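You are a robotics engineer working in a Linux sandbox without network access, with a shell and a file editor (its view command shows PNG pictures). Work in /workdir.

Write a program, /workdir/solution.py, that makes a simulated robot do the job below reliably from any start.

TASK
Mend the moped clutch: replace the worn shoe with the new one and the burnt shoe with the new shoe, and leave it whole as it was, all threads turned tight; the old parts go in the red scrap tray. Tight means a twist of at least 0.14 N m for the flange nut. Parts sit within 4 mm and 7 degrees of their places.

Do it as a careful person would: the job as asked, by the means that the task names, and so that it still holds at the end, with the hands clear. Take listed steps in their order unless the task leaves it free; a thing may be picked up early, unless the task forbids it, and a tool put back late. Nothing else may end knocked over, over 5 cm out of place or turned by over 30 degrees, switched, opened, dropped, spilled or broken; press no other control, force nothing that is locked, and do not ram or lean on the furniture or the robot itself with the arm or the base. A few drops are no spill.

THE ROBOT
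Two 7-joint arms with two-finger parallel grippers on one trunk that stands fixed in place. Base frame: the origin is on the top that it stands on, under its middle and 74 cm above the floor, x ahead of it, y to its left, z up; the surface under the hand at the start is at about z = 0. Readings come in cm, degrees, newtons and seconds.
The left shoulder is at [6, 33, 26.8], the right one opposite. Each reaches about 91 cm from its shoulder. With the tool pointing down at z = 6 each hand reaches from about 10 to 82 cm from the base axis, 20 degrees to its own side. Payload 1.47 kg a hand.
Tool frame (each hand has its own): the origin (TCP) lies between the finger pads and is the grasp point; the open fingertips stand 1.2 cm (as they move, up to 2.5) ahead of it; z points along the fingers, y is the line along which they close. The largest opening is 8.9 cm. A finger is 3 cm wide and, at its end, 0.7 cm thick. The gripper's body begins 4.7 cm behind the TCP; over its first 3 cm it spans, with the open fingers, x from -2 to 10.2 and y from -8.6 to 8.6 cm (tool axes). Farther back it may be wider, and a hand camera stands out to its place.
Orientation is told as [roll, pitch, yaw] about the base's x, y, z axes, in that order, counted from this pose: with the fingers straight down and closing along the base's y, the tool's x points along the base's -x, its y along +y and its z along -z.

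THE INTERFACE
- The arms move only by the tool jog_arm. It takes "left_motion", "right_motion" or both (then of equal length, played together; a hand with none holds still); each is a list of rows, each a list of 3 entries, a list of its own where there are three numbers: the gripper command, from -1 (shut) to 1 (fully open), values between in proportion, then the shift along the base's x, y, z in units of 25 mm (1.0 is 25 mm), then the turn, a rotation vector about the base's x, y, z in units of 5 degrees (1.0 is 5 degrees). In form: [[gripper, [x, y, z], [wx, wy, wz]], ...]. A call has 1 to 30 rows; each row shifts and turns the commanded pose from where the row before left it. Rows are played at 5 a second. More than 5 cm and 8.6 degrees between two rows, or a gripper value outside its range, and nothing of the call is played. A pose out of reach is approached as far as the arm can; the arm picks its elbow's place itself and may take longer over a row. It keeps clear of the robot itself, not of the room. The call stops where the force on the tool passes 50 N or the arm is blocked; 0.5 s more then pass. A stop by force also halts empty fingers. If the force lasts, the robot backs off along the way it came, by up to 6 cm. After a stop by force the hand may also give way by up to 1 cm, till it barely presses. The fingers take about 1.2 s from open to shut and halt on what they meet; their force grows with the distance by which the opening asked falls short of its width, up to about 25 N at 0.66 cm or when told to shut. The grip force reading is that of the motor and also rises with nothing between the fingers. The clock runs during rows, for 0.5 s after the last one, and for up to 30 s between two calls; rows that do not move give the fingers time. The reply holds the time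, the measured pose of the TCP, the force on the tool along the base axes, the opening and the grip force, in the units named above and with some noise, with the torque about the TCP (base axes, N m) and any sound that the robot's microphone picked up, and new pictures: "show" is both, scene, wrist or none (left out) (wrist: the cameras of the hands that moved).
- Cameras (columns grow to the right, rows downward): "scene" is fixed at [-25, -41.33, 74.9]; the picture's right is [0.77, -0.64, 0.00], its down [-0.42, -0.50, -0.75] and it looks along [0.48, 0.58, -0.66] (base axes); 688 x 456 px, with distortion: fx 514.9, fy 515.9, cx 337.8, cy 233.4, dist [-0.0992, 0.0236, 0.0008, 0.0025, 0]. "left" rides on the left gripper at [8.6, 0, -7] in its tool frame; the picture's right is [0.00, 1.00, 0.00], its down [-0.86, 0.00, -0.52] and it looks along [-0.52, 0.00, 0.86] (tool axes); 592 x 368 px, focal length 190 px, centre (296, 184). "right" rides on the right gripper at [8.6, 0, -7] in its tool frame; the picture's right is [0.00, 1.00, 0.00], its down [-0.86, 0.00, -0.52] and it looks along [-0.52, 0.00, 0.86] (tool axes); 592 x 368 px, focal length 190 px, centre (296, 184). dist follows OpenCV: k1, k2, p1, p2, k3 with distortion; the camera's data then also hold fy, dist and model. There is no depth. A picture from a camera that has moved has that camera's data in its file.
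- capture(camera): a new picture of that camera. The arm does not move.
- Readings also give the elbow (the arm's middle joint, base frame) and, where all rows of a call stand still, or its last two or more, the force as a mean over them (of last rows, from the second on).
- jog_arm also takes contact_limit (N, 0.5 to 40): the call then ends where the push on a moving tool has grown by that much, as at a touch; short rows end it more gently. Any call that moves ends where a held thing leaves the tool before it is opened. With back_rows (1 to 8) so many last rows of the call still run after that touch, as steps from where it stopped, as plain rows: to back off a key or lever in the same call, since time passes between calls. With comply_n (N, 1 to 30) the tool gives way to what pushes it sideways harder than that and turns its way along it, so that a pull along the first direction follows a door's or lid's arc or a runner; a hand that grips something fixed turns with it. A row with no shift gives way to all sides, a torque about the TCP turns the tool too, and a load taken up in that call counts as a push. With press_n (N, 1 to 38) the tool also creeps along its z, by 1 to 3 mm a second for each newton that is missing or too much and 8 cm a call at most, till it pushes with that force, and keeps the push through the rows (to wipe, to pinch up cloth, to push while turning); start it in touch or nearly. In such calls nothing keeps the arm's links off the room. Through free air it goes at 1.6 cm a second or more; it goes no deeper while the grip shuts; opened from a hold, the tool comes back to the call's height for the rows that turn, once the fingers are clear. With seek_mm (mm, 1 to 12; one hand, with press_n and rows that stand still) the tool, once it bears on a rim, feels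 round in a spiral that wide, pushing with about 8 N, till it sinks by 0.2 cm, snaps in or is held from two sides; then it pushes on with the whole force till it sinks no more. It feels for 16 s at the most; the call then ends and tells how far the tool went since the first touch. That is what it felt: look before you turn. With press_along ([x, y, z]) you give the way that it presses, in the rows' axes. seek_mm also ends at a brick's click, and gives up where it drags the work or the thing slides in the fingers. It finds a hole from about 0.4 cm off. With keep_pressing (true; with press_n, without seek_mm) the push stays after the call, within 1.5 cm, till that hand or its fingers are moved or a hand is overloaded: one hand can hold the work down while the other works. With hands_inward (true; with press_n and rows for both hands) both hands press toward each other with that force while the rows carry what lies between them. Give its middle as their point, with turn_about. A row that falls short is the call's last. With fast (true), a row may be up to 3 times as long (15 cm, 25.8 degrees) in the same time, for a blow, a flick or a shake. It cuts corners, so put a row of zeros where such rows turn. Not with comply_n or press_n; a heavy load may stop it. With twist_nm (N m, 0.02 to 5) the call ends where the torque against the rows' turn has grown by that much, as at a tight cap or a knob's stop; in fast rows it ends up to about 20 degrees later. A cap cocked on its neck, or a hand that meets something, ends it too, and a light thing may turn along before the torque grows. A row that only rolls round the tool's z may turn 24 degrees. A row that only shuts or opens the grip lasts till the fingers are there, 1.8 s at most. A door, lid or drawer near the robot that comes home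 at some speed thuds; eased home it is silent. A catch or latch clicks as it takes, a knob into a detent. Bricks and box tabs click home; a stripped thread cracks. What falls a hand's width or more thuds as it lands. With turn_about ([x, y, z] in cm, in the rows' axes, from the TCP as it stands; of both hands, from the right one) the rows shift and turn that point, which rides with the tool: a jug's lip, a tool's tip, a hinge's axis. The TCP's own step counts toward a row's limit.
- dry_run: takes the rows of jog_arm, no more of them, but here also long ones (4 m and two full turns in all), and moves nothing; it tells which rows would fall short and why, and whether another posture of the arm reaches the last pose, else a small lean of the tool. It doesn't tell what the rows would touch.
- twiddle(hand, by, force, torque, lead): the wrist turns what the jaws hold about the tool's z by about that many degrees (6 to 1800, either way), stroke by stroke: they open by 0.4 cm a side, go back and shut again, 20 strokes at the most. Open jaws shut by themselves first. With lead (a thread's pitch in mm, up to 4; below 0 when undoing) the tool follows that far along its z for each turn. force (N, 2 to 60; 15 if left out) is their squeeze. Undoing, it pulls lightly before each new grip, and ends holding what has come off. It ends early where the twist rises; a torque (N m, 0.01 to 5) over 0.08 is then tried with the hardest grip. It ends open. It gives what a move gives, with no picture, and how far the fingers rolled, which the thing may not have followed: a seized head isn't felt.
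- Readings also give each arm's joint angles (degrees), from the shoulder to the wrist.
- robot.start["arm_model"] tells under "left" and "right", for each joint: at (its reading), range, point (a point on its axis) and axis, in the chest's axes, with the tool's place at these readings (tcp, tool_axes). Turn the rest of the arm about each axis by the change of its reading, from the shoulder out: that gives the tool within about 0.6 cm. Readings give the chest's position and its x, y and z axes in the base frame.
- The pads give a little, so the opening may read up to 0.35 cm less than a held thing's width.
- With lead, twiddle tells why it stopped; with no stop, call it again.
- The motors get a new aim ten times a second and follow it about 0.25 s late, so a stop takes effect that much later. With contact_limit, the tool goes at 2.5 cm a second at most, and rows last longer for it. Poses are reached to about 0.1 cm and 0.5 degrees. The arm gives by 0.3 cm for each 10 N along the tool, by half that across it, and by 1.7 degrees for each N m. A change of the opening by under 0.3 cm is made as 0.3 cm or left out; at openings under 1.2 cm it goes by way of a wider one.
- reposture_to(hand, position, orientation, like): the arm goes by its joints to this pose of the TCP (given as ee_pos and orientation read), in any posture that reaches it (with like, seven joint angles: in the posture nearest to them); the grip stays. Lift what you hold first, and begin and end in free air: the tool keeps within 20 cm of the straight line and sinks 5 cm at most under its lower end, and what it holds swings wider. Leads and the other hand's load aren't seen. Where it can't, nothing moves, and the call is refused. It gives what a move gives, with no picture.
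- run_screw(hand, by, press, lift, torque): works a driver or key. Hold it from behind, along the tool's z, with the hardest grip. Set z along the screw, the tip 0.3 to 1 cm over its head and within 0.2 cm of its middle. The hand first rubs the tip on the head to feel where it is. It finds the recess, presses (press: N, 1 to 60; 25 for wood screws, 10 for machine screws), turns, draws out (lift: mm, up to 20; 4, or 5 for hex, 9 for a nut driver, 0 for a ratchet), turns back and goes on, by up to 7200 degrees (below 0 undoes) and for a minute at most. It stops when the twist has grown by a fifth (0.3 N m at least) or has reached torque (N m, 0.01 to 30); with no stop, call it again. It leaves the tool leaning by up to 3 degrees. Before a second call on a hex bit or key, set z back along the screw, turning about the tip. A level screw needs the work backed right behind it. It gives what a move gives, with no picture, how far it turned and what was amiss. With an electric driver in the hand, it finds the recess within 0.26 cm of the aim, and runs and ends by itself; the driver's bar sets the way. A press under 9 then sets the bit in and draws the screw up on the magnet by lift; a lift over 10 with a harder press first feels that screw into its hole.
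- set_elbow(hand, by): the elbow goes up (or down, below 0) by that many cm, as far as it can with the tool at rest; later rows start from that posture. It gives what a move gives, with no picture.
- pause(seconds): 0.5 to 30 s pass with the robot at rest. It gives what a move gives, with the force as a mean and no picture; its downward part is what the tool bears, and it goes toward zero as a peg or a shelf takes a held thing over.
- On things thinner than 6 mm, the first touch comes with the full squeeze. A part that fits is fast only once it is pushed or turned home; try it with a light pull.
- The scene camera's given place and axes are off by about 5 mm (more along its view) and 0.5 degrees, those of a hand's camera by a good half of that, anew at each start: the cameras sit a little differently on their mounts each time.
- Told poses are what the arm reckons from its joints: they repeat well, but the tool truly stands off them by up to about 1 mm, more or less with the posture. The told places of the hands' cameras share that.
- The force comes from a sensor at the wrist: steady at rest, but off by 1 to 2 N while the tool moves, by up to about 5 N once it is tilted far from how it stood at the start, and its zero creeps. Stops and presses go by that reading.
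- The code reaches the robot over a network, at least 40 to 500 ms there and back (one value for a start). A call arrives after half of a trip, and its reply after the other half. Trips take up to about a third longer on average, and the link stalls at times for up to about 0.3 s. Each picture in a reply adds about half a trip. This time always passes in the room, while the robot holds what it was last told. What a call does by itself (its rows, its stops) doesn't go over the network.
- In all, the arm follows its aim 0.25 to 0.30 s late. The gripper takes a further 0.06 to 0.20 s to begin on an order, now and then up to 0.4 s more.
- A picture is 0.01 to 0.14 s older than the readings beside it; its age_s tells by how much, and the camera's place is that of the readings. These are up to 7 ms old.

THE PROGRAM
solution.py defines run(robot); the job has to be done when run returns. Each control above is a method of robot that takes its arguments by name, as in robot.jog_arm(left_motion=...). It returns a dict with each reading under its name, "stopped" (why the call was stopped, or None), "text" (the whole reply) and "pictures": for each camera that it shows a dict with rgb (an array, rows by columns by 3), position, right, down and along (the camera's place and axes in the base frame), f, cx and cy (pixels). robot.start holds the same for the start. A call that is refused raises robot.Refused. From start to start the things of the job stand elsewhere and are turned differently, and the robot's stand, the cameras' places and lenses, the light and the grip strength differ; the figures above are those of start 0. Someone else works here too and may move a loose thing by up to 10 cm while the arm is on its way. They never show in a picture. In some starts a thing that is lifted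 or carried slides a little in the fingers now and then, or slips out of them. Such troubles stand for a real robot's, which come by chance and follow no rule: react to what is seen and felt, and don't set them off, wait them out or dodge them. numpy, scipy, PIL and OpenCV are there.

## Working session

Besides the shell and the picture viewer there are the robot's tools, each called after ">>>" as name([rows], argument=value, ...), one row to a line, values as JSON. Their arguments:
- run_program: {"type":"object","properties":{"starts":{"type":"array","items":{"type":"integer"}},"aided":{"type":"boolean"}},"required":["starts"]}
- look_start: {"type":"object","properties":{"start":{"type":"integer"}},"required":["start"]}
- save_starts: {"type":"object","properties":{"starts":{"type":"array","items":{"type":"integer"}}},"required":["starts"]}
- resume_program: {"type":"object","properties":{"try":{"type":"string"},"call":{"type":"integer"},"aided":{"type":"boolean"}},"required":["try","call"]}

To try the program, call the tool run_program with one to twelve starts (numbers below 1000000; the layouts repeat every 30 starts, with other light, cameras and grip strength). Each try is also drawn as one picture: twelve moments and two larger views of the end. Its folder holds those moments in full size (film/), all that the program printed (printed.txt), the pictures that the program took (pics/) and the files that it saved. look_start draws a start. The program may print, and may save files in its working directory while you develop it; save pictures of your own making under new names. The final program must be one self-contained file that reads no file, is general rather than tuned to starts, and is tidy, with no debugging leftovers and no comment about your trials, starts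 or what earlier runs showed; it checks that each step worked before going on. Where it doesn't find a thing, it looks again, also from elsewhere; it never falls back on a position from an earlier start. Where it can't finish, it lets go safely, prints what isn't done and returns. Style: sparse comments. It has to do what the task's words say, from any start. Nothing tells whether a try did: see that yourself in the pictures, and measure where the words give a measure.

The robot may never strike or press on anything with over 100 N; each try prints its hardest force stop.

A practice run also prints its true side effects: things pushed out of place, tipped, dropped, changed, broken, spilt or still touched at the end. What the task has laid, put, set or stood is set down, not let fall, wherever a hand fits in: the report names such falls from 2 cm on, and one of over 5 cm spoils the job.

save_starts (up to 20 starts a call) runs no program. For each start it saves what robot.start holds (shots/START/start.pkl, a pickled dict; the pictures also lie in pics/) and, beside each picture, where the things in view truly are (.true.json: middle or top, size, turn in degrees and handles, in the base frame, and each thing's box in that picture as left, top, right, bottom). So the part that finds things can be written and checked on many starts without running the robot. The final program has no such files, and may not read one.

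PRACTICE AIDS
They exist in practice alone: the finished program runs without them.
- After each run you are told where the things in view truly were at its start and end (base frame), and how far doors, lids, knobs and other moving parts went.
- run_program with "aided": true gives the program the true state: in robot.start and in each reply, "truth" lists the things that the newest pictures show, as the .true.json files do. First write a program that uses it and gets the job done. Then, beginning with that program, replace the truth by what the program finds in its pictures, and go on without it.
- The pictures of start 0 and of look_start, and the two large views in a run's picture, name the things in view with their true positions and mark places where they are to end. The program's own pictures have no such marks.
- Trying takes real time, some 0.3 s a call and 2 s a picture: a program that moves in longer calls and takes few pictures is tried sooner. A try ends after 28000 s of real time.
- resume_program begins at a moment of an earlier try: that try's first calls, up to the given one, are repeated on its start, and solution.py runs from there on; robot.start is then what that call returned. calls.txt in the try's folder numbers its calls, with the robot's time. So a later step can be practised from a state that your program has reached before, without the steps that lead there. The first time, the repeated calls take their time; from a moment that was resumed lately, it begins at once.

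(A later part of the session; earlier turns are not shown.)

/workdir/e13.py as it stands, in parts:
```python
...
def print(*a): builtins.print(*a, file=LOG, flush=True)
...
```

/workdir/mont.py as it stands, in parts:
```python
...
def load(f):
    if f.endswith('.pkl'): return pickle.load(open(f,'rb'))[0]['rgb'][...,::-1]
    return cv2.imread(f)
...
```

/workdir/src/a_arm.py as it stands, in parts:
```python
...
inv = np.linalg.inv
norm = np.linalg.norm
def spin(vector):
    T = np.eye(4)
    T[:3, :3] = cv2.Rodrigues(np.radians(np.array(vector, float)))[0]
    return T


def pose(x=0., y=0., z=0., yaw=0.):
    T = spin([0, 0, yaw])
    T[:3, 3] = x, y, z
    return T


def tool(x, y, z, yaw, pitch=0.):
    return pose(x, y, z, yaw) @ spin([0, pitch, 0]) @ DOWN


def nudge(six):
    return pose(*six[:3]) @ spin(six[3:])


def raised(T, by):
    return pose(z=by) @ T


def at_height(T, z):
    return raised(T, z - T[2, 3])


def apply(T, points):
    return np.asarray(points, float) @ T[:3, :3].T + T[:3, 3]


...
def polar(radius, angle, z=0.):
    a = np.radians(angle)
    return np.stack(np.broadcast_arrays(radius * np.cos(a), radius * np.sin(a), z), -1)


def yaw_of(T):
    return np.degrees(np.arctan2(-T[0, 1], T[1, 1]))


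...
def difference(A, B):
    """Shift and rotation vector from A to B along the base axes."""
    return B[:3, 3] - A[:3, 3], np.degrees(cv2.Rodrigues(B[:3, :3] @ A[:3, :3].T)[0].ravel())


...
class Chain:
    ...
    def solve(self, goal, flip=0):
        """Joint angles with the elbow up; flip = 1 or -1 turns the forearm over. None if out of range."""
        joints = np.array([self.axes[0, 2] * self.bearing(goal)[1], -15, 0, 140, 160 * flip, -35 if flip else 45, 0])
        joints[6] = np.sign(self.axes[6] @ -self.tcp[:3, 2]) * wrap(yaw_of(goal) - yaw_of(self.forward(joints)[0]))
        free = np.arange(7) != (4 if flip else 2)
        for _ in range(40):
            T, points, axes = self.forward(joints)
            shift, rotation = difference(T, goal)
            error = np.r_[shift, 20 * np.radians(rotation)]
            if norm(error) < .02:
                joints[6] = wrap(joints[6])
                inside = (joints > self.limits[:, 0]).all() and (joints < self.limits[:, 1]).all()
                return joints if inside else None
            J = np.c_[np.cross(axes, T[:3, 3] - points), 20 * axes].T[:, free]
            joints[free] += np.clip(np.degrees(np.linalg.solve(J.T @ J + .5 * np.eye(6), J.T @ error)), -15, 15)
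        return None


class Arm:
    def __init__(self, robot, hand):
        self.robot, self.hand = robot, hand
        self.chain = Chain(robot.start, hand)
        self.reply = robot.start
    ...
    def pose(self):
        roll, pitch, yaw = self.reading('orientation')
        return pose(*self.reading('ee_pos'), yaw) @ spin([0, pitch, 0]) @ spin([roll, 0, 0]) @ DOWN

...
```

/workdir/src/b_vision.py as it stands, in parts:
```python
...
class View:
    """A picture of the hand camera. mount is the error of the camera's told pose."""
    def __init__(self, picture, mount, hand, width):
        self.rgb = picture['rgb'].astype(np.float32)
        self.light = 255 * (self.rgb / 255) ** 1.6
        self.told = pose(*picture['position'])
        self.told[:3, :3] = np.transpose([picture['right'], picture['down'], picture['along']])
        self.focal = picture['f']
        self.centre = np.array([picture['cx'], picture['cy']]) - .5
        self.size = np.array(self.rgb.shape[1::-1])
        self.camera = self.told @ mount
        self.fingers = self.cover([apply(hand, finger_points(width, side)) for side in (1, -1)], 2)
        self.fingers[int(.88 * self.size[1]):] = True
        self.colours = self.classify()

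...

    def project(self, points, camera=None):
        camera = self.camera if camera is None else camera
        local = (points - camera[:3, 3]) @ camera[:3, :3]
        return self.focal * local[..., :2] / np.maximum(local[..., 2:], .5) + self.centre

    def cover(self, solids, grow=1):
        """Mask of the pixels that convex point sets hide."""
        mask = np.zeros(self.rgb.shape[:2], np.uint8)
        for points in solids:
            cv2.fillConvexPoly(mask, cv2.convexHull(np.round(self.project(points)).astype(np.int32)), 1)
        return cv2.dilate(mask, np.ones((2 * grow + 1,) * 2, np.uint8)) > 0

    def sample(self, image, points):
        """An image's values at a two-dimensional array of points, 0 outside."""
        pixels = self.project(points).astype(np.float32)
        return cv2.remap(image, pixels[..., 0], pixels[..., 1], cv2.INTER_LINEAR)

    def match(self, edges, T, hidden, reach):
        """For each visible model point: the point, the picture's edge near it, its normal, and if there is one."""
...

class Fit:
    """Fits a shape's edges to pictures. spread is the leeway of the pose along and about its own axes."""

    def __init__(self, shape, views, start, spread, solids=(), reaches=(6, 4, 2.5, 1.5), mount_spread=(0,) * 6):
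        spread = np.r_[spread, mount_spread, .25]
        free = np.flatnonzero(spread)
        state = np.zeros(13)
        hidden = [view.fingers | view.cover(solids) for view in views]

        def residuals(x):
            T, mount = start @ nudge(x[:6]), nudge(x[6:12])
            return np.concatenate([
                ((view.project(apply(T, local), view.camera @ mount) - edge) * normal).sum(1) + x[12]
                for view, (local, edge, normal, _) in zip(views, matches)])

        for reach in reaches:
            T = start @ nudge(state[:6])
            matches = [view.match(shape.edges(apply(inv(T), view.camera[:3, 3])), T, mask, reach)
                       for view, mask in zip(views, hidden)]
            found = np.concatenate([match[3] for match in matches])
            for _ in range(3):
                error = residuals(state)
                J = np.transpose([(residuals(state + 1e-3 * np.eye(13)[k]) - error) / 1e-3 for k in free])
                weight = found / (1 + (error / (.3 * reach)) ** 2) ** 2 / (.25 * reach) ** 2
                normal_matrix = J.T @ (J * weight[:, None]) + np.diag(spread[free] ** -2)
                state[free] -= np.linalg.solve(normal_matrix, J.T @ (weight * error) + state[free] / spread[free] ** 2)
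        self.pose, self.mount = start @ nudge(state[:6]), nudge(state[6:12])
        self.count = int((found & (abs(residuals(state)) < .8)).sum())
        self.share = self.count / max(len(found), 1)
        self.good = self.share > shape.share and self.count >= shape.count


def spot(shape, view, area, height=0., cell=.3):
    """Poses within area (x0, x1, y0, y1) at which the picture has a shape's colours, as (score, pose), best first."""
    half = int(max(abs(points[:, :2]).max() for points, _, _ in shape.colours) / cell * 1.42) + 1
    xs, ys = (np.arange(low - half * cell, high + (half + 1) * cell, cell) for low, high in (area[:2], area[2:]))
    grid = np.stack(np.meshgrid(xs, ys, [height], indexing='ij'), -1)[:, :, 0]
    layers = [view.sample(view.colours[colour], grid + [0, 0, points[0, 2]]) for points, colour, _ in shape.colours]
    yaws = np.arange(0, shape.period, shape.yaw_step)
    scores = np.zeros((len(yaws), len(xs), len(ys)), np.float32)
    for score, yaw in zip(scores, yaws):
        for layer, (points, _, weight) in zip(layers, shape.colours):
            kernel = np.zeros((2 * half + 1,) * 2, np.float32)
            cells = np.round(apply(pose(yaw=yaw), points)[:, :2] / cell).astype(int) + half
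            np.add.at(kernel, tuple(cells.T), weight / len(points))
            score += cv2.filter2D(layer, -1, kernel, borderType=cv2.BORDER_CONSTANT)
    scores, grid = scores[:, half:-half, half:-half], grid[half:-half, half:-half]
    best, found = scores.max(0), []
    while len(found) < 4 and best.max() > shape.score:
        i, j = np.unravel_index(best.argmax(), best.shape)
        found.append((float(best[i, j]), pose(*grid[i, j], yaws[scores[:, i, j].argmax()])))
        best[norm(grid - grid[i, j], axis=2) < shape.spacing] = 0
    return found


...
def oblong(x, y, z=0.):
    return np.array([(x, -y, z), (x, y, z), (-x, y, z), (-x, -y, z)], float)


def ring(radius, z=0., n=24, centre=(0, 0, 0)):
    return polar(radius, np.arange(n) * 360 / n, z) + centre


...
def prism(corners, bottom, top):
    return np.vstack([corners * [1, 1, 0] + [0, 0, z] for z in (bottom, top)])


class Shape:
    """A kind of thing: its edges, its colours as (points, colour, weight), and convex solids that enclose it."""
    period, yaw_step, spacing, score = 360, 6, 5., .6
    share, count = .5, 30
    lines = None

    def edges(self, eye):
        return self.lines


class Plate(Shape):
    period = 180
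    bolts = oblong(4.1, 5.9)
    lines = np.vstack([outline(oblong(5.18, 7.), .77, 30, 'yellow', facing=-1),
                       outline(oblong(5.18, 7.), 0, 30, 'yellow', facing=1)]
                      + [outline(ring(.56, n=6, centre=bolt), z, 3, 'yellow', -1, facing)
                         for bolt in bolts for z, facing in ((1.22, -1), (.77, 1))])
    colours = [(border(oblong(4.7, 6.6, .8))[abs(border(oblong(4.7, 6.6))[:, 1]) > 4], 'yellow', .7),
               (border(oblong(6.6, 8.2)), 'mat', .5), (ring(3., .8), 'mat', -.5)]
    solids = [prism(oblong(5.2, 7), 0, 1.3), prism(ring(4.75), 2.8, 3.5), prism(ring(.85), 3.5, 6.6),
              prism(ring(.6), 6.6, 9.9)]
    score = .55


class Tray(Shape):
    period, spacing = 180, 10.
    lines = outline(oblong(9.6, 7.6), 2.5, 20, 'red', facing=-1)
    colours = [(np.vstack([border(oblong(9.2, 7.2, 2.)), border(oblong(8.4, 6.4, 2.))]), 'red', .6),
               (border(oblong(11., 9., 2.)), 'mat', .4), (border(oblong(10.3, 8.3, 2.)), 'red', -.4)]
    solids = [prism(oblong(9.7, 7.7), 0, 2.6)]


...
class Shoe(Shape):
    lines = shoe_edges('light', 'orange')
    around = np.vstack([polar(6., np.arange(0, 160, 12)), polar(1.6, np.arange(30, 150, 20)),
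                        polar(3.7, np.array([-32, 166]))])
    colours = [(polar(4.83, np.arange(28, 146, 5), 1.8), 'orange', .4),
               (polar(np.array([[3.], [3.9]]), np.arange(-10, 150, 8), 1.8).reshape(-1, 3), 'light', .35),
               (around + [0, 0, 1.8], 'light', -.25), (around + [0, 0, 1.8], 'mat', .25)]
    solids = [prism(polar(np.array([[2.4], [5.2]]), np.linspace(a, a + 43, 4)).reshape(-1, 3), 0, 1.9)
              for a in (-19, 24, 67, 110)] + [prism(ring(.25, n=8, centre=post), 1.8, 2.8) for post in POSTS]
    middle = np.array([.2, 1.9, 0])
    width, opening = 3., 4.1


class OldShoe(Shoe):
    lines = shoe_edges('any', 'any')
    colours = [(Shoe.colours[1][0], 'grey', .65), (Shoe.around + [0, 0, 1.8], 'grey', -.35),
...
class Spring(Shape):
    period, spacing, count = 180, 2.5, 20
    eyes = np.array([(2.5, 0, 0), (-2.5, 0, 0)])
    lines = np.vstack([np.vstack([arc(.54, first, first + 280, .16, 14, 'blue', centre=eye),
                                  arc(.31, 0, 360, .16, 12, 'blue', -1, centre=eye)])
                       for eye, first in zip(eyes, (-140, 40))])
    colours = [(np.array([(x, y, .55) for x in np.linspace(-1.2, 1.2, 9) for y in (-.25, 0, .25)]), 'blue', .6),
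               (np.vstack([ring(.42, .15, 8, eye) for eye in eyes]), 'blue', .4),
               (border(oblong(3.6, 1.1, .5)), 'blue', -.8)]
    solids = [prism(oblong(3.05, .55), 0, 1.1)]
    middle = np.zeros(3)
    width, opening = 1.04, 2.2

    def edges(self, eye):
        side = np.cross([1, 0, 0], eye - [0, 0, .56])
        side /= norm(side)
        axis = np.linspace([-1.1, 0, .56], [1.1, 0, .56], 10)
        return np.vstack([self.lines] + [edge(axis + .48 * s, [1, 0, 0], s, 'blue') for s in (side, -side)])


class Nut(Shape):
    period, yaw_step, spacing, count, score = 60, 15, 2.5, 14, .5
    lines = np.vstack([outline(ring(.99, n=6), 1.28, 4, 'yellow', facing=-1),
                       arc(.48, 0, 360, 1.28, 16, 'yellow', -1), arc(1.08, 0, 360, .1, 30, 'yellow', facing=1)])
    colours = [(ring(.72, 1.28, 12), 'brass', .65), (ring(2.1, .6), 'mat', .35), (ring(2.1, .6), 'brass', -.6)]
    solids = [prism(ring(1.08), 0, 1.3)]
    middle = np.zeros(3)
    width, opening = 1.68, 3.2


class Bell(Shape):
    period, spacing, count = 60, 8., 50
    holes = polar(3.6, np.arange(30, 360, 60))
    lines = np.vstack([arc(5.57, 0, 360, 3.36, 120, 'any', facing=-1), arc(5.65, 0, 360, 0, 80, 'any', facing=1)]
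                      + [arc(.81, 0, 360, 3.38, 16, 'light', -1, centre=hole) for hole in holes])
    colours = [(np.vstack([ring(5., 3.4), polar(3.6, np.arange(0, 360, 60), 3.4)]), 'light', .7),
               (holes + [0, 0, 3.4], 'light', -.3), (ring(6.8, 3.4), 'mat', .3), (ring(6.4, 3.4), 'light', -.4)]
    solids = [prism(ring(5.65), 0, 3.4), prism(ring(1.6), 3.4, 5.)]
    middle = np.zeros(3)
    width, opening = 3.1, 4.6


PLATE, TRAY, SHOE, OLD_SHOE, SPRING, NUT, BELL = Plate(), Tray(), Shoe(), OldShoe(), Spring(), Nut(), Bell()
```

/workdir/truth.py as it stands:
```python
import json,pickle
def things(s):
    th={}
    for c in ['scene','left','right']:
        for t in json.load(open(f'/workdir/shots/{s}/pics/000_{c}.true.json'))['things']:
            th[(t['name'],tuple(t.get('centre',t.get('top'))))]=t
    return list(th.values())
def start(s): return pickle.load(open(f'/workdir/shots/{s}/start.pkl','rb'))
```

```bash
cd /workdir; cat > t2.py <<'E'
import pickle,time,sys
exec(open('src/a_arm.py').read()); exec(open('src/b_vision.py').read())
from truth import things
def fmt(T): return '(%.2f %.2f %.2f y%.1f)'%(*T[:3,3],yaw_of(T))
for s in [7,20,26,8,27]:
    L=[pickle.load(open(f'runs/017_start{s}/s{k}.pkl','rb')) for k in range(9)]
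    Tr=things(s); C=[t for t in Tr if t['name']=='clutch bell'][0]['centre']
    print('==',s,C, L[0][0]['f'],L[0][0]['cx'],L[0][0]['cy'], [k for k in L[0][0].keys()])
    H=pose(C[0]+.2,C[1]-.2,0,2); sol=[apply(H,prism(ring(5.75),3.6,7))]
    M=np.eye(4)
    for it in range(3):
        V=[View(p,M,T,w) for p,T,w in L[5:]]
        f=Fit(PLATE,V,H,(1,1,0,0,0,5),sol,(8,6,4,2.5,1.5,1.5),(.3,.3,.3,.3,.3,.3)); M=M@f.mount; H=f.pose
        print('cal',fmt(f.pose),M[:3,3].round(2),difference(np.eye(4),M)[1].round(2),f.count,round(f.share,2))
    V=[View(p,M,T,w) for p,T,w in L]
    for v in V[5:]:
        g=Fit(PLATE,[v],f.pose,(.2,.2,.1,0,0,1),sol)
        print('   ',(g.pose[:3,3]-f.pose[:3,3]).round(2),round(yaw_of(g.pose)-yaw_of(f.pose),2),g.count,round(g.share,2))
E
python t2.py
```

```text
== 7 [14.5, 8.0, 6.1] 189.6 296.0 184.0 ['position', 'right', 'down', 'along', 'f', 'cx', 'cy', 'age_s', 'rgb']
cal (14.53 7.93 0.00 y-0.0) [ 0.02 -0.01 -0.16] [-0.33 -0.04 -0.04] 320 1.0
cal (14.53 7.94 0.00 y-0.1) [ 0.04 -0.13 -0.18] [-0.61 -0.08 -0.08] 332 1.0
cal (14.53 7.94 0.00 y-0.0) [ 0.06 -0.2  -0.21] [-0.8  -0.12 -0.1 ] 333 1.0
    [0.02 0.   0.03] 0.03 75 1.0
    [-0.01 -0.   -0.02] -0.01 84 1.0
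    [0.01 0.01 0.01] -0.07 78 1.0
    [-0.   -0.01 -0.  ] 0.08 97 0.99
== 20 [19.5, 3.0, 6.1] 189.6 296.0 184.0 ['position', 'right', 'down', 'along', 'f', 'cx', 'cy', 'age_s', 'rgb']
cal (19.40 3.04 0.00 y0.1) [-0.    0.03  0.24] [-0.17 -0.03 -0.03] 223 0.68
cal (19.40 3.04 0.00 y0.1) [ 0.   -0.05  0.28] [-0.35 -0.02 -0.03] 319 0.98
cal (19.40 3.04 0.00 y0.1) [-0.   -0.1   0.27] [-0.49 -0.02 -0.03] 316 0.98
    [ 0.02 -0.    0.05] 0.01 76 1.0
    [-0.01 -0.01 -0.04] 0.02 72 1.0
    [ 0.   -0.    0.05] 0.01 75 1.0
    [-0.01 -0.   -0.01] 0.05 94 0.93
== 26 [24.5, 13.0, 6.1] 189.6 296.0 184.0 ['position', 'right', 'down', 'along', 'f', 'cx', 'cy', 'age_s', 'rgb']
cal (24.47 12.99 0.00 y0.0) [-0.18 -0.18 -0.08] [-0.06  0.03  0.04] 146 0.45
cal (24.49 13.00 0.00 y-0.2) [-0.32 -0.22 -0.04] [-0.04  0.29  0.22] 325 0.98
cal (24.48 13.00 0.00 y-0.2) [-0.41 -0.2  -0.03] [0.01 0.47 0.35] 324 0.98
    [0.01 0.   0.02] 0.07 83 1.0
    [-0.01 -0.01 -0.02] 0.01 71 0.99
    [-0.01  0.    0.04] 0.07 82 1.0
    [ 0.   -0.02 -0.04] 0.05 82 0.93
== 8 [29.5, -7.0, 6.1] 189.6 296.0 184.0 ['position', 'right', 'down', 'along', 'f', 'cx', 'cy', 'age_s', 'rgb']
cal (29.51 -7.03 0.00 y-0.0) [ 0.22  0.07 -0.25] [0.2  0.1  0.01] 165 0.5
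cal (29.49 -7.05 0.00 y0.0) [ 0.24  0.17 -0.29] [0.34 0.21 0.01] 328 0.99
cal (29.49 -7.05 0.00 y0.1) [ 0.24  0.23 -0.27] [ 0.5   0.23 -0.04] 327 0.98
    [-0.01  0.    0.01] -0.04 76 1.0
    [ 0.   -0.01 -0.02] 0.03 77 1.0
    [-0.04 -0.    0.05] 0.06 78 1.0
    [ 0.02 -0.01 -0.01] 0.13 95 0.99
== 27 [14.5, 3.0, 6.1] 189.6 296.0 184.0 ['position', 'right', 'down', 'along', 'f', 'cx', 'cy', 'age_s', 'rgb']
cal (14.39 3.13 0.00 y-0.2) [ 0.18 -0.11 -0.16] [0.01 0.18 0.07] 95 0.35
cal (14.38 3.15 0.00 y-0.3) [ 0.11 -0.17 -0.1 ] [-0.06  0.34  0.19] 270 0.98
cal (14.38 3.15 0.00 y-0.3) [ 0.08 -0.19 -0.11] [-0.11  0.39  0.23] 297 0.98
    [ 0.01 -0.03  0.06] -0.08 45 0.98
    [ 0.01  0.01 -0.01] 0.01 80 1.0
    [-0.04 -0.01  0.06] 0.2 75 1.0
    [ 0.   -0.   -0.02] 0.02 99 0.94
```

```bash
cd /workdir; for f in e12.py e13.py; do echo "=== $f"; cat $f; done | cut -c1-240; ls runs; cat runs/016_start1/printed.txt | cut -c1-200 | head -60
```

```text
=== e12.py

import builtins
LOG = open('log.txt', 'w')
def print(*a): builtins.print(*a, file=LOG, flush=True)
def run(robot):
    D = Dev(robot); h = 'left'
    post(D, 'right', [38, -38, 36], rot(180))
    post(D, h, [30, 15, 25], rot(150))
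    T = robot.capture(camera='scene')['truth'] + robot.start['truth']
    S = [t for t in T if t['name'] == 'new shoe']
    S.sort(key=lambda t: -np.hypot(t['centre'][0] - 6, t['centre'][1] - 33))
    t = S[0]
    def look():
        d = robot.capture(camera=h)
        c = [t for t in d['truth'] if t['name'] == 'new shoe']
        return min(c, key=lambda t: np.linalg.norm(np.array(t['centre']) - D.pos(h))) if c else None
    def state(tag):
        t = look()
        if not t: print('S', tag, 'not seen'); return
        print('S', tag, D.last['t'], (D.R(h).T @ (np.array(t['centre']) - D.pos(h))).round(2), round((t['yaw'] - D.last['left_orientation'][2]) % 360, 1), t['tilt'], D.last['left_width'], t['centre'], D.last['stopped'])
    for k in range(5):
        for rep in range(2):
            a = t['yaw']
            O = np.array([*t['centre'][:2], 0]) - rz(a) @ [0.2, 1.9, 0]
            g = O + rz(a + 75) @ [3.85, 0, 0]
            yaw = a + 75 + 90
            if -130 < (yaw + 180) % 360 - 180 < 10 or abs((yaw % 360) - 180) < 40: yaw += 180
            if k == 0 and rep == 0: post(D, h, [g[0], g[1], 12], rot(yaw))
            else: D.move(h, [g[0], g[1], 7], rot(yaw), w=4.6, hold=2)
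            t = look() or t
            print('S look', t['centre'], t['yaw'], t['tilt'])
        if t['tilt'] > 10: break
        D.move(h, [g[0], g[1], 2.75], rot(yaw), step=0.4, contact_limit=8)
        D.grip(h, 0, 3)
        state('grip')
        if D.last['left_width'] < 1:
            D.grip(h, 4.6); D.rel(h, [0, 0, 5]); t = look() or t; continue
        for p, tag in [([g[0], g[1], 14], 'up'), ([g[0] + (4 if g[0] < 25 else -4), g[1] - 15, 15], 'side'), ([g[0], g[1], 14], 'back'), ([g[0], g[1], 3.8], 'down')]:
            D.move(h, p, rot(yaw)); state(tag)
            if D.last['stopped']:
                print('S text', D.last['text']); D.grip(h, 4.6); state('after'); D.cap(h, 'drop%d' % k); break
        else:
            D.move(h, [g[0], g[1], 2], step=0.2, contact_limit=3)
            D.grip(h, 4.6); D.move(h, [g[0], g[1], 8])
        t = look() or t
=== e13.py

import builtins
LOG = open('log.txt', 'w')
def print(*a): builtins.print(*a, file=LOG, flush=True)
def run(robot):
    D = Dev(robot); h = 'left'
    D.last = robot.pause(seconds=0.5); D.rep(h, 'begin')
    def rep(tag, p, R):
        print('E', tag, D.last['t'], (D.pos(h) - p).round(2), np.degrees(Rot.from_matrix(D.R(h) @ R.T).as_rotvec()).round(2))
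    for p, yaw in [((33, 0, 14), 120), ((33, 0, 12), 120), ((26, 7, 13), 55), ((26.3, 7, 13), 55)]:
        p = np.array(p, float); R = rot(yaw)
        D.move(h, p, R); rep('move', p, R)
        D.last = robot.pause(seconds=1); rep('pause', p, R)
        for k in range(3):
            D.move(h, p, R); rep('corr', p, R)
        D.last = robot.pause(seconds=1); rep('pause', p, R)
    C = np.array([29.4, 3.1, 0])
    for w in (3.8,):
        for d in (3.0, 3.5, 4.0, 4.5, 5.0, 5.5):
            yaw = 55; e = rz(yaw - 90) @ [1, 0, 0]
            p = C + e * d
            D.move(h, [*p[:2], 13], rot(yaw), w=w, hold=3); D.move(h, [*p[:2], 13], rot(yaw))
            D.move(h, [*p[:2], 6.3], rot(yaw), step=0.25, contact_limit=2)
            print('C', w, d, D.pos(h), D.last['left_wrist_force'], bool(D.last['stopped']))
            D.rel(h, [0, 0, 4])
002_start1
004_start1
005_start1
006_start1
007_start1
008_start1
009_start1
010_start1
011_start1
012_start7
013_start7
014_start1
014_start12
014_start15
014_start16
014_start2
014_start20
014_start21
014_start3
014_start4
014_start6
014_start8
014_start9
015_start1
015_start12
015_start2
015_start3
015_start4
015_start6
015_start8
015_start9
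016_start1
017_start20
017_start26
017_start27
017_start7
017_start8
```

```bash
cd /workdir; python - <<'E'
import pickle
exec(open('src/a_arm.py').read()); exec(open('src/b_vision.py').read())
L=[pickle.load(open(f'runs/017_start7/s{k}.pkl','rb')) for k in range(9)]
ims=[]
for k in (0,1,5,6,7,8):
    p,T,w=L[k]; v=View(p,np.eye(4),T,w)
    im=cv2.resize(p['rgb'][...,::-1].copy(),None,fx=2,fy=2,interpolation=cv2.INTER_CUBIC)
    im=(255*(im/255.)**.7).astype(np.uint8)
    def draw(P,c): cv2.polylines(im,[np.round((v.project(P)+.5)*2).astype(np.int32)],True,c,1)
    draw(ring(5.5,0),(0,255,255)); draw(ring(5.5,6),(0,255,255)); draw(oblong(7,2.5,10)+[0,0,0],(0,0,255)); 
    c=((v.project(np.array([0,0,6.]))+.5)*2).astype(int); x0=int(np.clip(c[0]-180,0,1184-360)); y0=int(np.clip(c[1]-180,0,736-360))
    ims.append(im[y0:y0+360,x0:x0+360]); print(k,v.camera[:3,3].round(1),x0,y0)
cv2.imwrite('v/m.png',np.vstack([np.hstack(ims[:3]),np.hstack(ims[3:])]))
E
```

```text
0 [22.3 17.9 40.4] 213 0
1 [20.2 -6.1 40.4] 478 0
5 [18.4 15.7 24. ] 280 325
6 [22.3  4.1 24. ] 619 282
7 [10.8  0.1 24. ] 695 0
8 [ 6.8 11.7 24. ] 69 0
```

View /workdir/v/m.png

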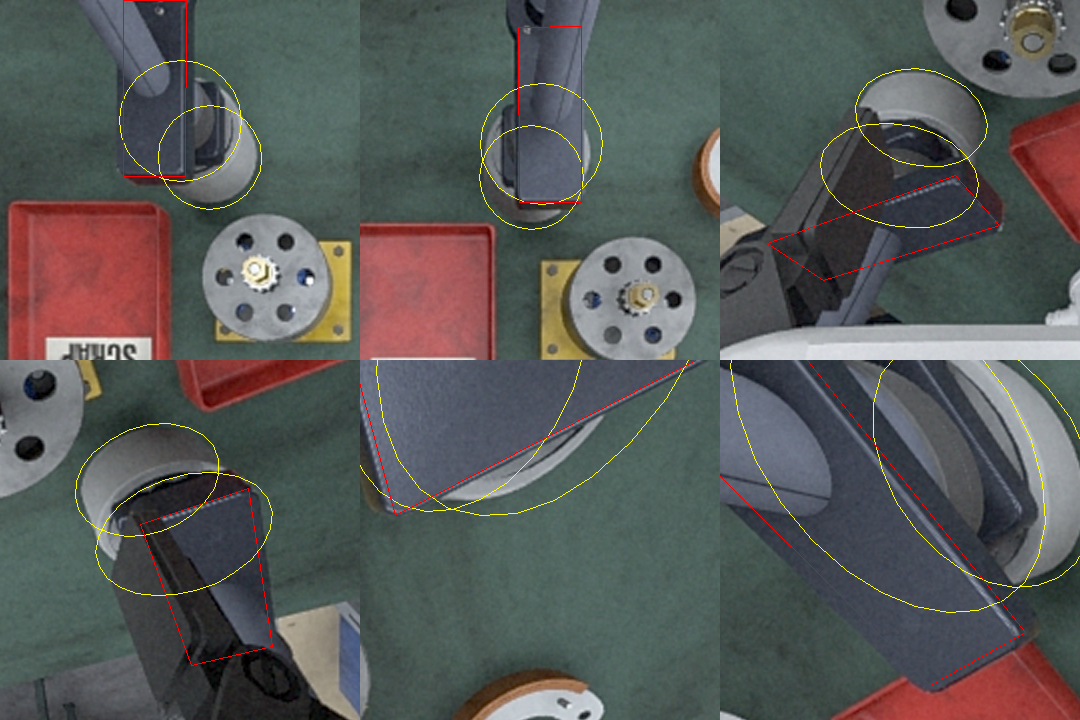

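```bash
cd /workdir; python - <<'E'
s=open('src/b_vision.py').read()
a=s.index('class Fit:'); b=s.index('def spot(')
s=s[:a]+'''class Fit:
    """Fits the edges of a shape, and of others riding on it, to pictures.

    spread is the leeway of the pose along and about its own axes; solids hide the edges that lie below their tops.
    """

    def __init__(self, shape, views, start, spread, solids=(), reaches=(6, 4, 2.5, 1.5), riders=(),
                 mount_spread=(0,) * 6):
        spread = np.r_[spread, mount_spread, .25]
        free = np.flatnonzero(spread)
        state = np.zeros(13)
        pairs = [(view, member, offset,
                  view.fingers | view.cover([s for s in solids if s[:, 2].max() > (start @ offset)[2, 3] + member.top]))
                 for view in views for member, offset in [(shape, np.eye(4)), *riders]]

        def placed(x):
            """Each member's pose as the camera would see it without the mount error x."""
            T, undo = start @ nudge(x[:6]), inv(nudge(x[6:12]))
            return [view.camera @ undo @ inv(view.camera) @ T @ offset for view, _, offset, _ in pairs]

        def residuals(x):
            return np.concatenate([((pair[0].project(apply(T, local)) - edge) * normal).sum(1) + x[12]
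                                   for pair, T, (local, edge, normal, _) in zip(pairs, placed(x), matches)])

        for reach in reaches:
            matches = [view.match(member.edges(apply(inv(T), view.camera[:3, 3])), T, hidden, reach)
                       for (view, member, _, hidden), T in zip(pairs, placed(state))]
            found = np.concatenate([match[3] for match in matches])
            for _ in range(3):
                error = residuals(state)
                J = np.transpose([(residuals(state + 1e-3 * np.eye(13)[k]) - error) / 1e-3 for k in free])
                weight = found / (1 + (error / (.3 * reach)) ** 2) ** 2 / (.25 * reach) ** 2
                normal_matrix = J.T @ (J * weight[:, None]) + np.diag(spread[free] ** -2)
                state[free] -= np.linalg.solve(normal_matrix, J.T @ (weight * error) + state[free] / spread[free] ** 2)
        self.pose, self.mount = start @ nudge(state[:6]), nudge(state[6:12])
        self.count = int((found & (abs(residuals(state)) < .8)).sum())
        self.share = self.count / max(len(found), 1)
        self.good = self.share > shape.share and self.count >= shape.count


'''+s[b:]
s=s.replace('''    def project(self, points, camera=None):
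        camera = self.camera if camera is None else camera
        local = (points - camera[:3, 3]) @ camera[:3, :3]
''','''    def project(self, points):
        local = (points - self.camera[:3, 3]) @ self.camera[:3, :3]
''')
s=s.replace('''        self.told = pose(*picture['position'])
        self.told[:3, :3] = np.transpose([picture['right'], picture['down'], picture['along']])
''','''        told = pose(*picture['position'])
        told[:3, :3] = np.transpose([picture['right'], picture['down'], picture['along']])
        self.camera = told @ mount
''').replace('''        self.camera = self.told @ mount
''','')
s=s.replace('''    lines = None

    def edges(self, eye):
        return self.lines
''','''    lines = None

    @property
    def top(self):
        return self.lines[:, 2].max() + .6

    def edges(self, eye):
        return self.lines
''')
open('src/b_vision.py','w').write(s)
E
cat > t2.py <<'E'
import pickle,time,sys
exec(open('src/a_arm.py').read()); exec(open('src/b_vision.py').read())
from truth import things
def fmt(T): return '(%.2f %.2f %.2f y%.1f)'%(*T[:3,3],yaw_of(T))
for s in [7,20,26,8,27]:
    L=[pickle.load(open(f'runs/017_start{s}/s{k}.pkl','rb')) for k in range(9)]
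    Tr=things(s); C=[t for t in Tr if t['name']=='clutch bell'][0]['centre']
    print('==',s,C)
    for name,idx,riders in [('near',range(5,9),[]),('near+far',[0,1,5,6,7,8],[]),('near+r',range(5,9),[(BELL,pose(z=3.56)),(NUT,pose(z=8.62))]),('all+r',[0,1,5,6,7,8],[(BELL,pose(z=3.56)),(NUT,pose(z=8.62))])]:
        H=pose(C[0]+.2,C[1]-.2,0,2); sol=[apply(H,x) for x in PLATE.solids[:2]]+[apply(H@pose(z=3.56),x) for x in BELL.solids]
        V=[View(L[k][0],np.eye(4),*L[k][1:]) for k in idx]
        t=time.time()
        f=Fit(PLATE,V,H,(1,1,0,0,0,5),sol,(8,6,4,2.5,1.5,1.5),riders,(.3,.3,.3,.3,.3,.3)); M=f.mount; t=time.time()-t
        V=[View(p,M,T,w) for p,T,w in L]; o=[]
        for v in V[5:]:
            g=Fit(PLATE,[v],f.pose,(.2,.2,.1,0,0,0),sol); b=Fit(BELL,[v],g.pose@pose(z=3.56),(.2,.2,.1,0,0,5),sol); n=Fit(NUT,[v],g.pose@pose(z=8.62),(.1,.1,0,0,0,5),reaches=(2,1.5))
            R=v.camera[:3,:3]; fw=np.array([R[0,2],R[1,2],0]); fw/=norm(fw); B=np.array([fw,R[:,0],[0,0,1]])
            o.append(np.r_[B@(g.pose[:3,3]-f.pose[:3,3]),B@(b.pose[:3,3]-g.pose[:3,3]),(B@(n.pose[:3,3]-g.pose[:3,3]))[:2]])
        o=np.array(o)
        print('%-8s'%name,fmt(f.pose),M[:3,3].round(2),difference(np.eye(4),M)[1].round(2),f.count,round(f.share,2),'| bell',o.mean(0)[3:6].round(2),'nut',o.mean(0)[6:].round(2),'sd',o.std(0).max().round(2),round(t,1))
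E
python t2.py
```

```text
== 7 [14.5, 8.0, 6.1]
near     (14.53 7.94 0.00 y-0.1) [ 0.01 -0.04 -0.17] [-0.41 -0.02 -0.03] 343 0.98 | bell [-0.02 -0.01  3.56] nut [-0.05 -0.01] sd 0.03 0.0
near+far (14.53 7.94 0.00 y-0.1) [ 0.07 -0.02 -0.15] [-0.34 -0.16 -0.08] 502 0.98 | bell [-0.01 -0.01  3.54] nut [-0.05 -0.02] sd 0.03 0.1
near+r   (14.53 7.93 0.00 y-0.0) [ 0.02  0.04 -0.15] [-0.21 -0.03 -0.06] 1228 0.95 | bell [ 0.   -0.01  3.54] nut [-0.03 -0.01] sd 0.04 0.1
all+r    (14.53 7.93 0.00 y-0.0) [ 0.02  0.01 -0.17] [-0.29 -0.05 -0.05] 1847 0.95 | bell [-0.   -0.01  3.55] nut [-0.04 -0.01] sd 0.03 0.1
== 20 [19.5, 3.0, 6.1]
near     (19.40 3.04 0.00 y0.1) [-0.02 -0.01  0.3 ] [-0.26  0.01 -0.  ] 347 0.97 | bell [-0.02 -0.01  3.55] nut [-0.06 -0.02] sd 0.05 0.0
near+far (19.40 3.04 0.00 y0.1) [-0.02 -0.02  0.28] [-0.28  0.01  0.04] 519 0.98 | bell [-0.02 -0.01  3.56] nut [-0.06 -0.02] sd 0.04 0.1
near+r   (19.40 3.03 0.00 y0.1) [0.01 0.12 0.32] [ 0.06 -0.03 -0.08] 1187 0.93 | bell [ 0.01 -0.01  3.52] nut [-0.03 -0.03] sd 0.05 0.1
all+r    (19.40 3.03 0.00 y0.1) [-0.01  0.03  0.29] [-0.2  -0.   -0.01] 1842 0.94 | bell [-0.01 -0.01  3.55] nut [-0.05 -0.02] sd 0.04 0.1
== 26 [24.5, 13.0, 6.1]
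near     (24.49 13.00 0.00 y-0.2) [-0.29 -0.17 -0.02] [0.1  0.23 0.18] 318 0.98 | bell [-0.04  0.01  3.58] nut [-0.03  0.03] sd 0.04 0.0
near+far (24.48 13.00 0.00 y-0.1) [-0.16 -0.15 -0.03] [ 0.14 -0.03 -0.02] 438 0.92 | bell [-0.03  0.02  3.57] nut [-0.02  0.02] sd 0.03 0.1
near+r   (24.47 13.00 0.00 y-0.1) [-0.24 -0.06  0.  ] [0.35 0.12 0.08] 1222 0.94 | bell [-0.01  0.01  3.55] nut [-0.01  0.03] sd 0.04 0.1
all+r    (24.47 13.00 0.00 y-0.1) [-0.22 -0.09 -0.02] [0.26 0.09 0.08] 1748 0.93 | bell [-0.02  0.01  3.56] nut [-0.01  0.03] sd 0.04 0.1
== 8 [29.5, -7.0, 6.1]
near     (29.49 -7.05 0.00 y-0.0) [ 0.24  0.11 -0.32] [0.2  0.22 0.02] 319 0.98 | bell [0.   0.   3.51] nut [-0.04  0.01] sd 0.04 0.0
near+far (29.48 -7.05 0.00 y0.0) [ 0.22  0.1  -0.34] [ 0.18  0.28 -0.01] 475 0.97 | bell [-0.    0.    3.51] nut [-0.05  0.02] sd 0.03 0.0
near+r   (29.48 -7.06 0.00 y0.1) [ 0.22  0.19 -0.34] [ 0.38  0.27 -0.03] 1182 0.93 | bell [ 0.02 -0.    3.49] nut [-0.03  0.01] sd 0.04 0.1
all+r    (29.48 -7.06 0.00 y0.0) [ 0.23  0.15 -0.36] [ 0.27  0.24 -0.01] 1713 0.92 | bell [ 0.01 -0.    3.51] nut [-0.03  0.01] sd 0.04 0.1
== 27 [14.5, 3.0, 6.1]
near     (14.38 3.15 0.00 y-0.3) [ 0.16 -0.16 -0.08] [-0.01  0.25  0.12] 284 0.97 | bell [-0.01 -0.    3.55] nut [-0.02  0.03] sd 0.04 0.0
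near+far (14.38 3.15 0.00 y0.0) [ 0.04 -0.2  -0.11] [-0.13  0.52  0.02] 456 0.98 | bell [-0.03 -0.01  3.58] nut [-0.04  0.03] sd 0.04 0.1
near+r   (14.39 3.13 0.00 y-0.2) [ 0.19 -0.12 -0.07] [0.09 0.19 0.06] 1161 0.94 | bell [-0.   -0.    3.54] nut [-0.01  0.02] sd 0.04 0.1
all+r    (14.39 3.13 0.00 y0.0) [ 0.1  -0.18 -0.06] [-0.1   0.43 -0.04] 1785 0.94 | bell [-0.02 -0.01  3.56] nut [-0.04  0.02] sd 0.04 0.1
```

```bash
cd /workdir; python - <<'E'
s=open('src/b_vision.py').read()
a=s.index('class Fit:'); b=s.index('        def placed(x):')
s=s[:a]+'''class Fit:
    """Fits the edges of a rigid group, given as (shape, offset) members, to pictures.

    spread is the leeway of the pose along and about its own axes; solids hide the edges that lie below their tops.
    """

    def __init__(self, members, views, start, spread, solids=(), reaches=(6, 4, 2.5, 1.5), mount_spread=(0,) * 6):
        spread = np.r_[spread, mount_spread, .25]
        free = np.flatnonzero(spread)
        state = np.zeros(13)
        pairs = [(view, shape, offset,
                  view.fingers | view.cover([s for s in solids if s[:, 2].max() > (start @ offset)[2, 3] + shape.top]))
                 for view in views for shape, offset in members]

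'''+s[b:]
s=s.replace('''            matches = [view.match(member.edges(apply(inv(T), view.camera[:3, 3])), T, hidden, reach)
                       for (view, member, _, hidden), T in zip(pairs, placed(state))]''','''            matches = [view.match(shape.edges(apply(inv(T), view.camera[:3, 3])), T, hidden, reach)
                       for (view, shape, _, hidden), T in zip(pairs, placed(state))]''')
s=s.replace("self.good = self.share > shape.share and self.count >= shape.count","self.good = self.share > members[0][0].share and self.count >= members[0][0].count")
s=s.replace('''    solids = [prism(oblong(9.7, 7.7), 0, 2.6)]
''','''    solids = [prism(oblong(9.6, 7.6), 0, .4)] + [prism(oblong(*half) + side * np.array(middle), 0, 2.5)
                                                 for half, middle in (((.3, 7.6), (9.3, 0, 0)), ((9.6, .3), (0, 7.3, 0)))
                                                 for side in (1, -1)]
    share = .7
''')
s=s.replace('''              prism(ring(.6), 6.6, 9.9)]
    score = .55
''','''              prism(ring(.6), 6.6, 9.9)]
    score, share = .55, .65
''')
s=s.replace('''    middle = np.array([.2, 1.9, 0])
    width, opening = 3., 4.1
''','''    middle = np.array([.2, 1.9, 0])
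    share = .7
    width, opening = 3., 4.1
    grips = [tool(*polar(3.7, angle, 2.75), angle + side) @ pose(z=2) @ spin([0, lean, 0]) @ pose(z=-2)
             for lean in (0, 12, -12, 22, -22) for side in (90, -90) for angle in (85, 73, 97, 61, 109, 49, 121)]
''')
s=s.replace('''    width, opening = 1.04, 2.2
''','''    width, opening = 1.04, 1.8
    grips = [pose(yaw=yaw) @ tool(1.6, 0, 2.72, 0) for yaw in (0, 180)]
''')
s=s.replace('''    width, opening = 1.68, 3.2
''','''    width, opening = 1.68, 3.2
    grips = [tool(0, 0, 2.8, yaw) for yaw in range(0, 360, 60)]
''')
s=s.replace('''    width, opening = 3.1, 4.6
''','''    width, opening = 3.1, 4.6
    grips = [tool(0, 0, 6.05, yaw) for yaw in range(0, 360, 30)]
''')
s=s.replace('''    def edges(self, eye):
        return self.lines
''','''    @property
    def height(self):
        return max(solid[:, 2].max() for solid in self.solids)

    @property
    def underside(self):
        """Points spread over the bottom of each solid."""
        bottoms = [solid[:len(solid) // 2] for solid in self.solids]
        return np.vstack([b.mean(0) + k * (b - b.mean(0)) for b in bottoms for k in (1, .66, .33)])

    def edges(self, eye):
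        return self.lines
''')
open('src/b_vision.py','w').write(s)
s=open('src/a_arm.py').read()
s=s.replace('''            joints[free] += np.clip(np.degrees(np.linalg.solve(J.T @ J + .5 * np.eye(6), J.T @ error)), -15, 15)
        return None
''','''            joints[free] += np.clip(np.degrees(np.linalg.solve(J.T @ J + .5 * np.eye(6), J.T @ error)), -15, 15)
        return None

    def slack(self, goal, flip=0):
        """How far the joints stay from their ends at goal and above it; below 0 if it is out of reach."""
        solutions = [self.solve(T, flip) for T in (goal, raised(goal, 6))]
        return min(-1 if joints is None else abs(self.limits.T - joints).min() for joints in solutions)
''')
open('src/a_arm.py','w').write(s)
E
cat > src/c_bench.py <<'E'


# ---------------------------------------------------------------- the bench

class Part:
    """A thing and where it is: on the bench, or riding on a holder (the clutch, the tray or the arm)."""

    def __init__(self, name, shape, offset, holder=None):
        self.name, self.shape, self.offset, self.holder = name, shape, offset, holder
        self.seat, self.grip = offset, None

    @property
    def pose(self):
        return self.holder.pose @ self.offset if self.holder else self.offset

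    @property
    def solids(self):
        T = self.pose
        return [apply(T, solid) for solid in self.shape.solids]

    def place(self, T, holder=None):
        self.offset, self.holder = inv(holder.pose) @ T if holder else T, holder


ROBOT = [prism(ring(5.6), 0, 5), prism(oblong(10, 2.8) - [3, 0, 0], 0, 10.5), prism(ring(3, centre=(-2, -2, 0)), 0, 40),
         *[prism(ring(radius, centre=(6, y, 0)), 0, top) for y in (33, -33) for radius, top in ((6.6, 2), (5, 40))]]


class Floor:
    """Heights over the bench. What is neither bare mat nor a known solid counts as a steep hill."""
    cell, corner, cells = .5, np.array([-25., -60., 0]), (220, 270)
    margins = [0, .5, 1, 1.5, 2, 3, 4]

    def __init__(self, views, solids):
        grid = np.dstack([*np.indices(self.cells) * self.cell, np.zeros(self.cells)]) + self.corner
        bare = np.max([view.sample(view.colours['mat'], grid) for view in views], 0) > .5
        known = cv2.dilate(self.stamped(np.zeros(self.cells, np.float32), solids), self.disc(2)) > 0
        unknown = cv2.morphologyEx((~bare & ~known).astype(np.uint8), cv2.MORPH_OPEN, self.disc(1))
        self.hills = 3 * self.cell * cv2.distanceTransform(unknown, cv2.DIST_L2, 5)
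        self.update(solids)

    def disc(self, radius):
        return cv2.getStructuringElement(cv2.MORPH_ELLIPSE, (2 * round(radius / self.cell) + 1,) * 2)

    def index(self, points):
        cells = np.round((points - self.corner)[:, :2] / self.cell).astype(np.int32)
        return np.clip(cells, 0, np.array(self.cells, np.int32) - 1)

    def stamped(self, heights, solids):
        for solid in solids + ROBOT:
            layer = np.zeros_like(heights)
            cv2.fillConvexPoly(layer, cv2.convexHull(self.index(solid)[:, ::-1].copy()), float(solid[:, 2].max()))
            heights = np.maximum(heights, layer)
        return heights

    def update(self, solids):
        heights = self.stamped(self.hills, solids)
        self.layers = np.array([cv2.dilate(heights, self.disc(margin)) for margin in self.margins])

    def room(self, points):
        """How far points stay sideways from anything higher, up to 4 cm; -1 if they meet something."""
        clear = (self.layers[:, *self.index(points).T] < points[:, 2] + .3).all(1)
        return self.margins[clear.sum() - 1] if clear[0] else -1

    def over(self, path, points, lowest):
        """The path, raised so that points of the tool frame pass over everything and stay above lowest."""
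        need = []
        for T in path:
            moved = apply(T, points)
            ground = np.maximum(self.layers[3][*self.index(moved).T] + 1.2, lowest)
            need.append(T[2, 3] + max(0, (ground - moved[:, 2]).max()))
        rows = np.arange(len(path))
        z = (need - 1.5 * np.maximum(abs(rows - rows[:, None]) - 1, 0)).max(1)
        z = np.minimum(np.maximum.accumulate(z), np.maximum.accumulate(z[::-1])[::-1])
        return [at_height(T, height) for T, height in zip(path, z)]
E
python -c "
import sys;print(sys.version)"; grep -n "python\|version" runs/017_start7/printed.txt | head
```

```text
3.13.15 (main, Aug  5 2026, 12:25:43) [GCC 15.3.0]
```

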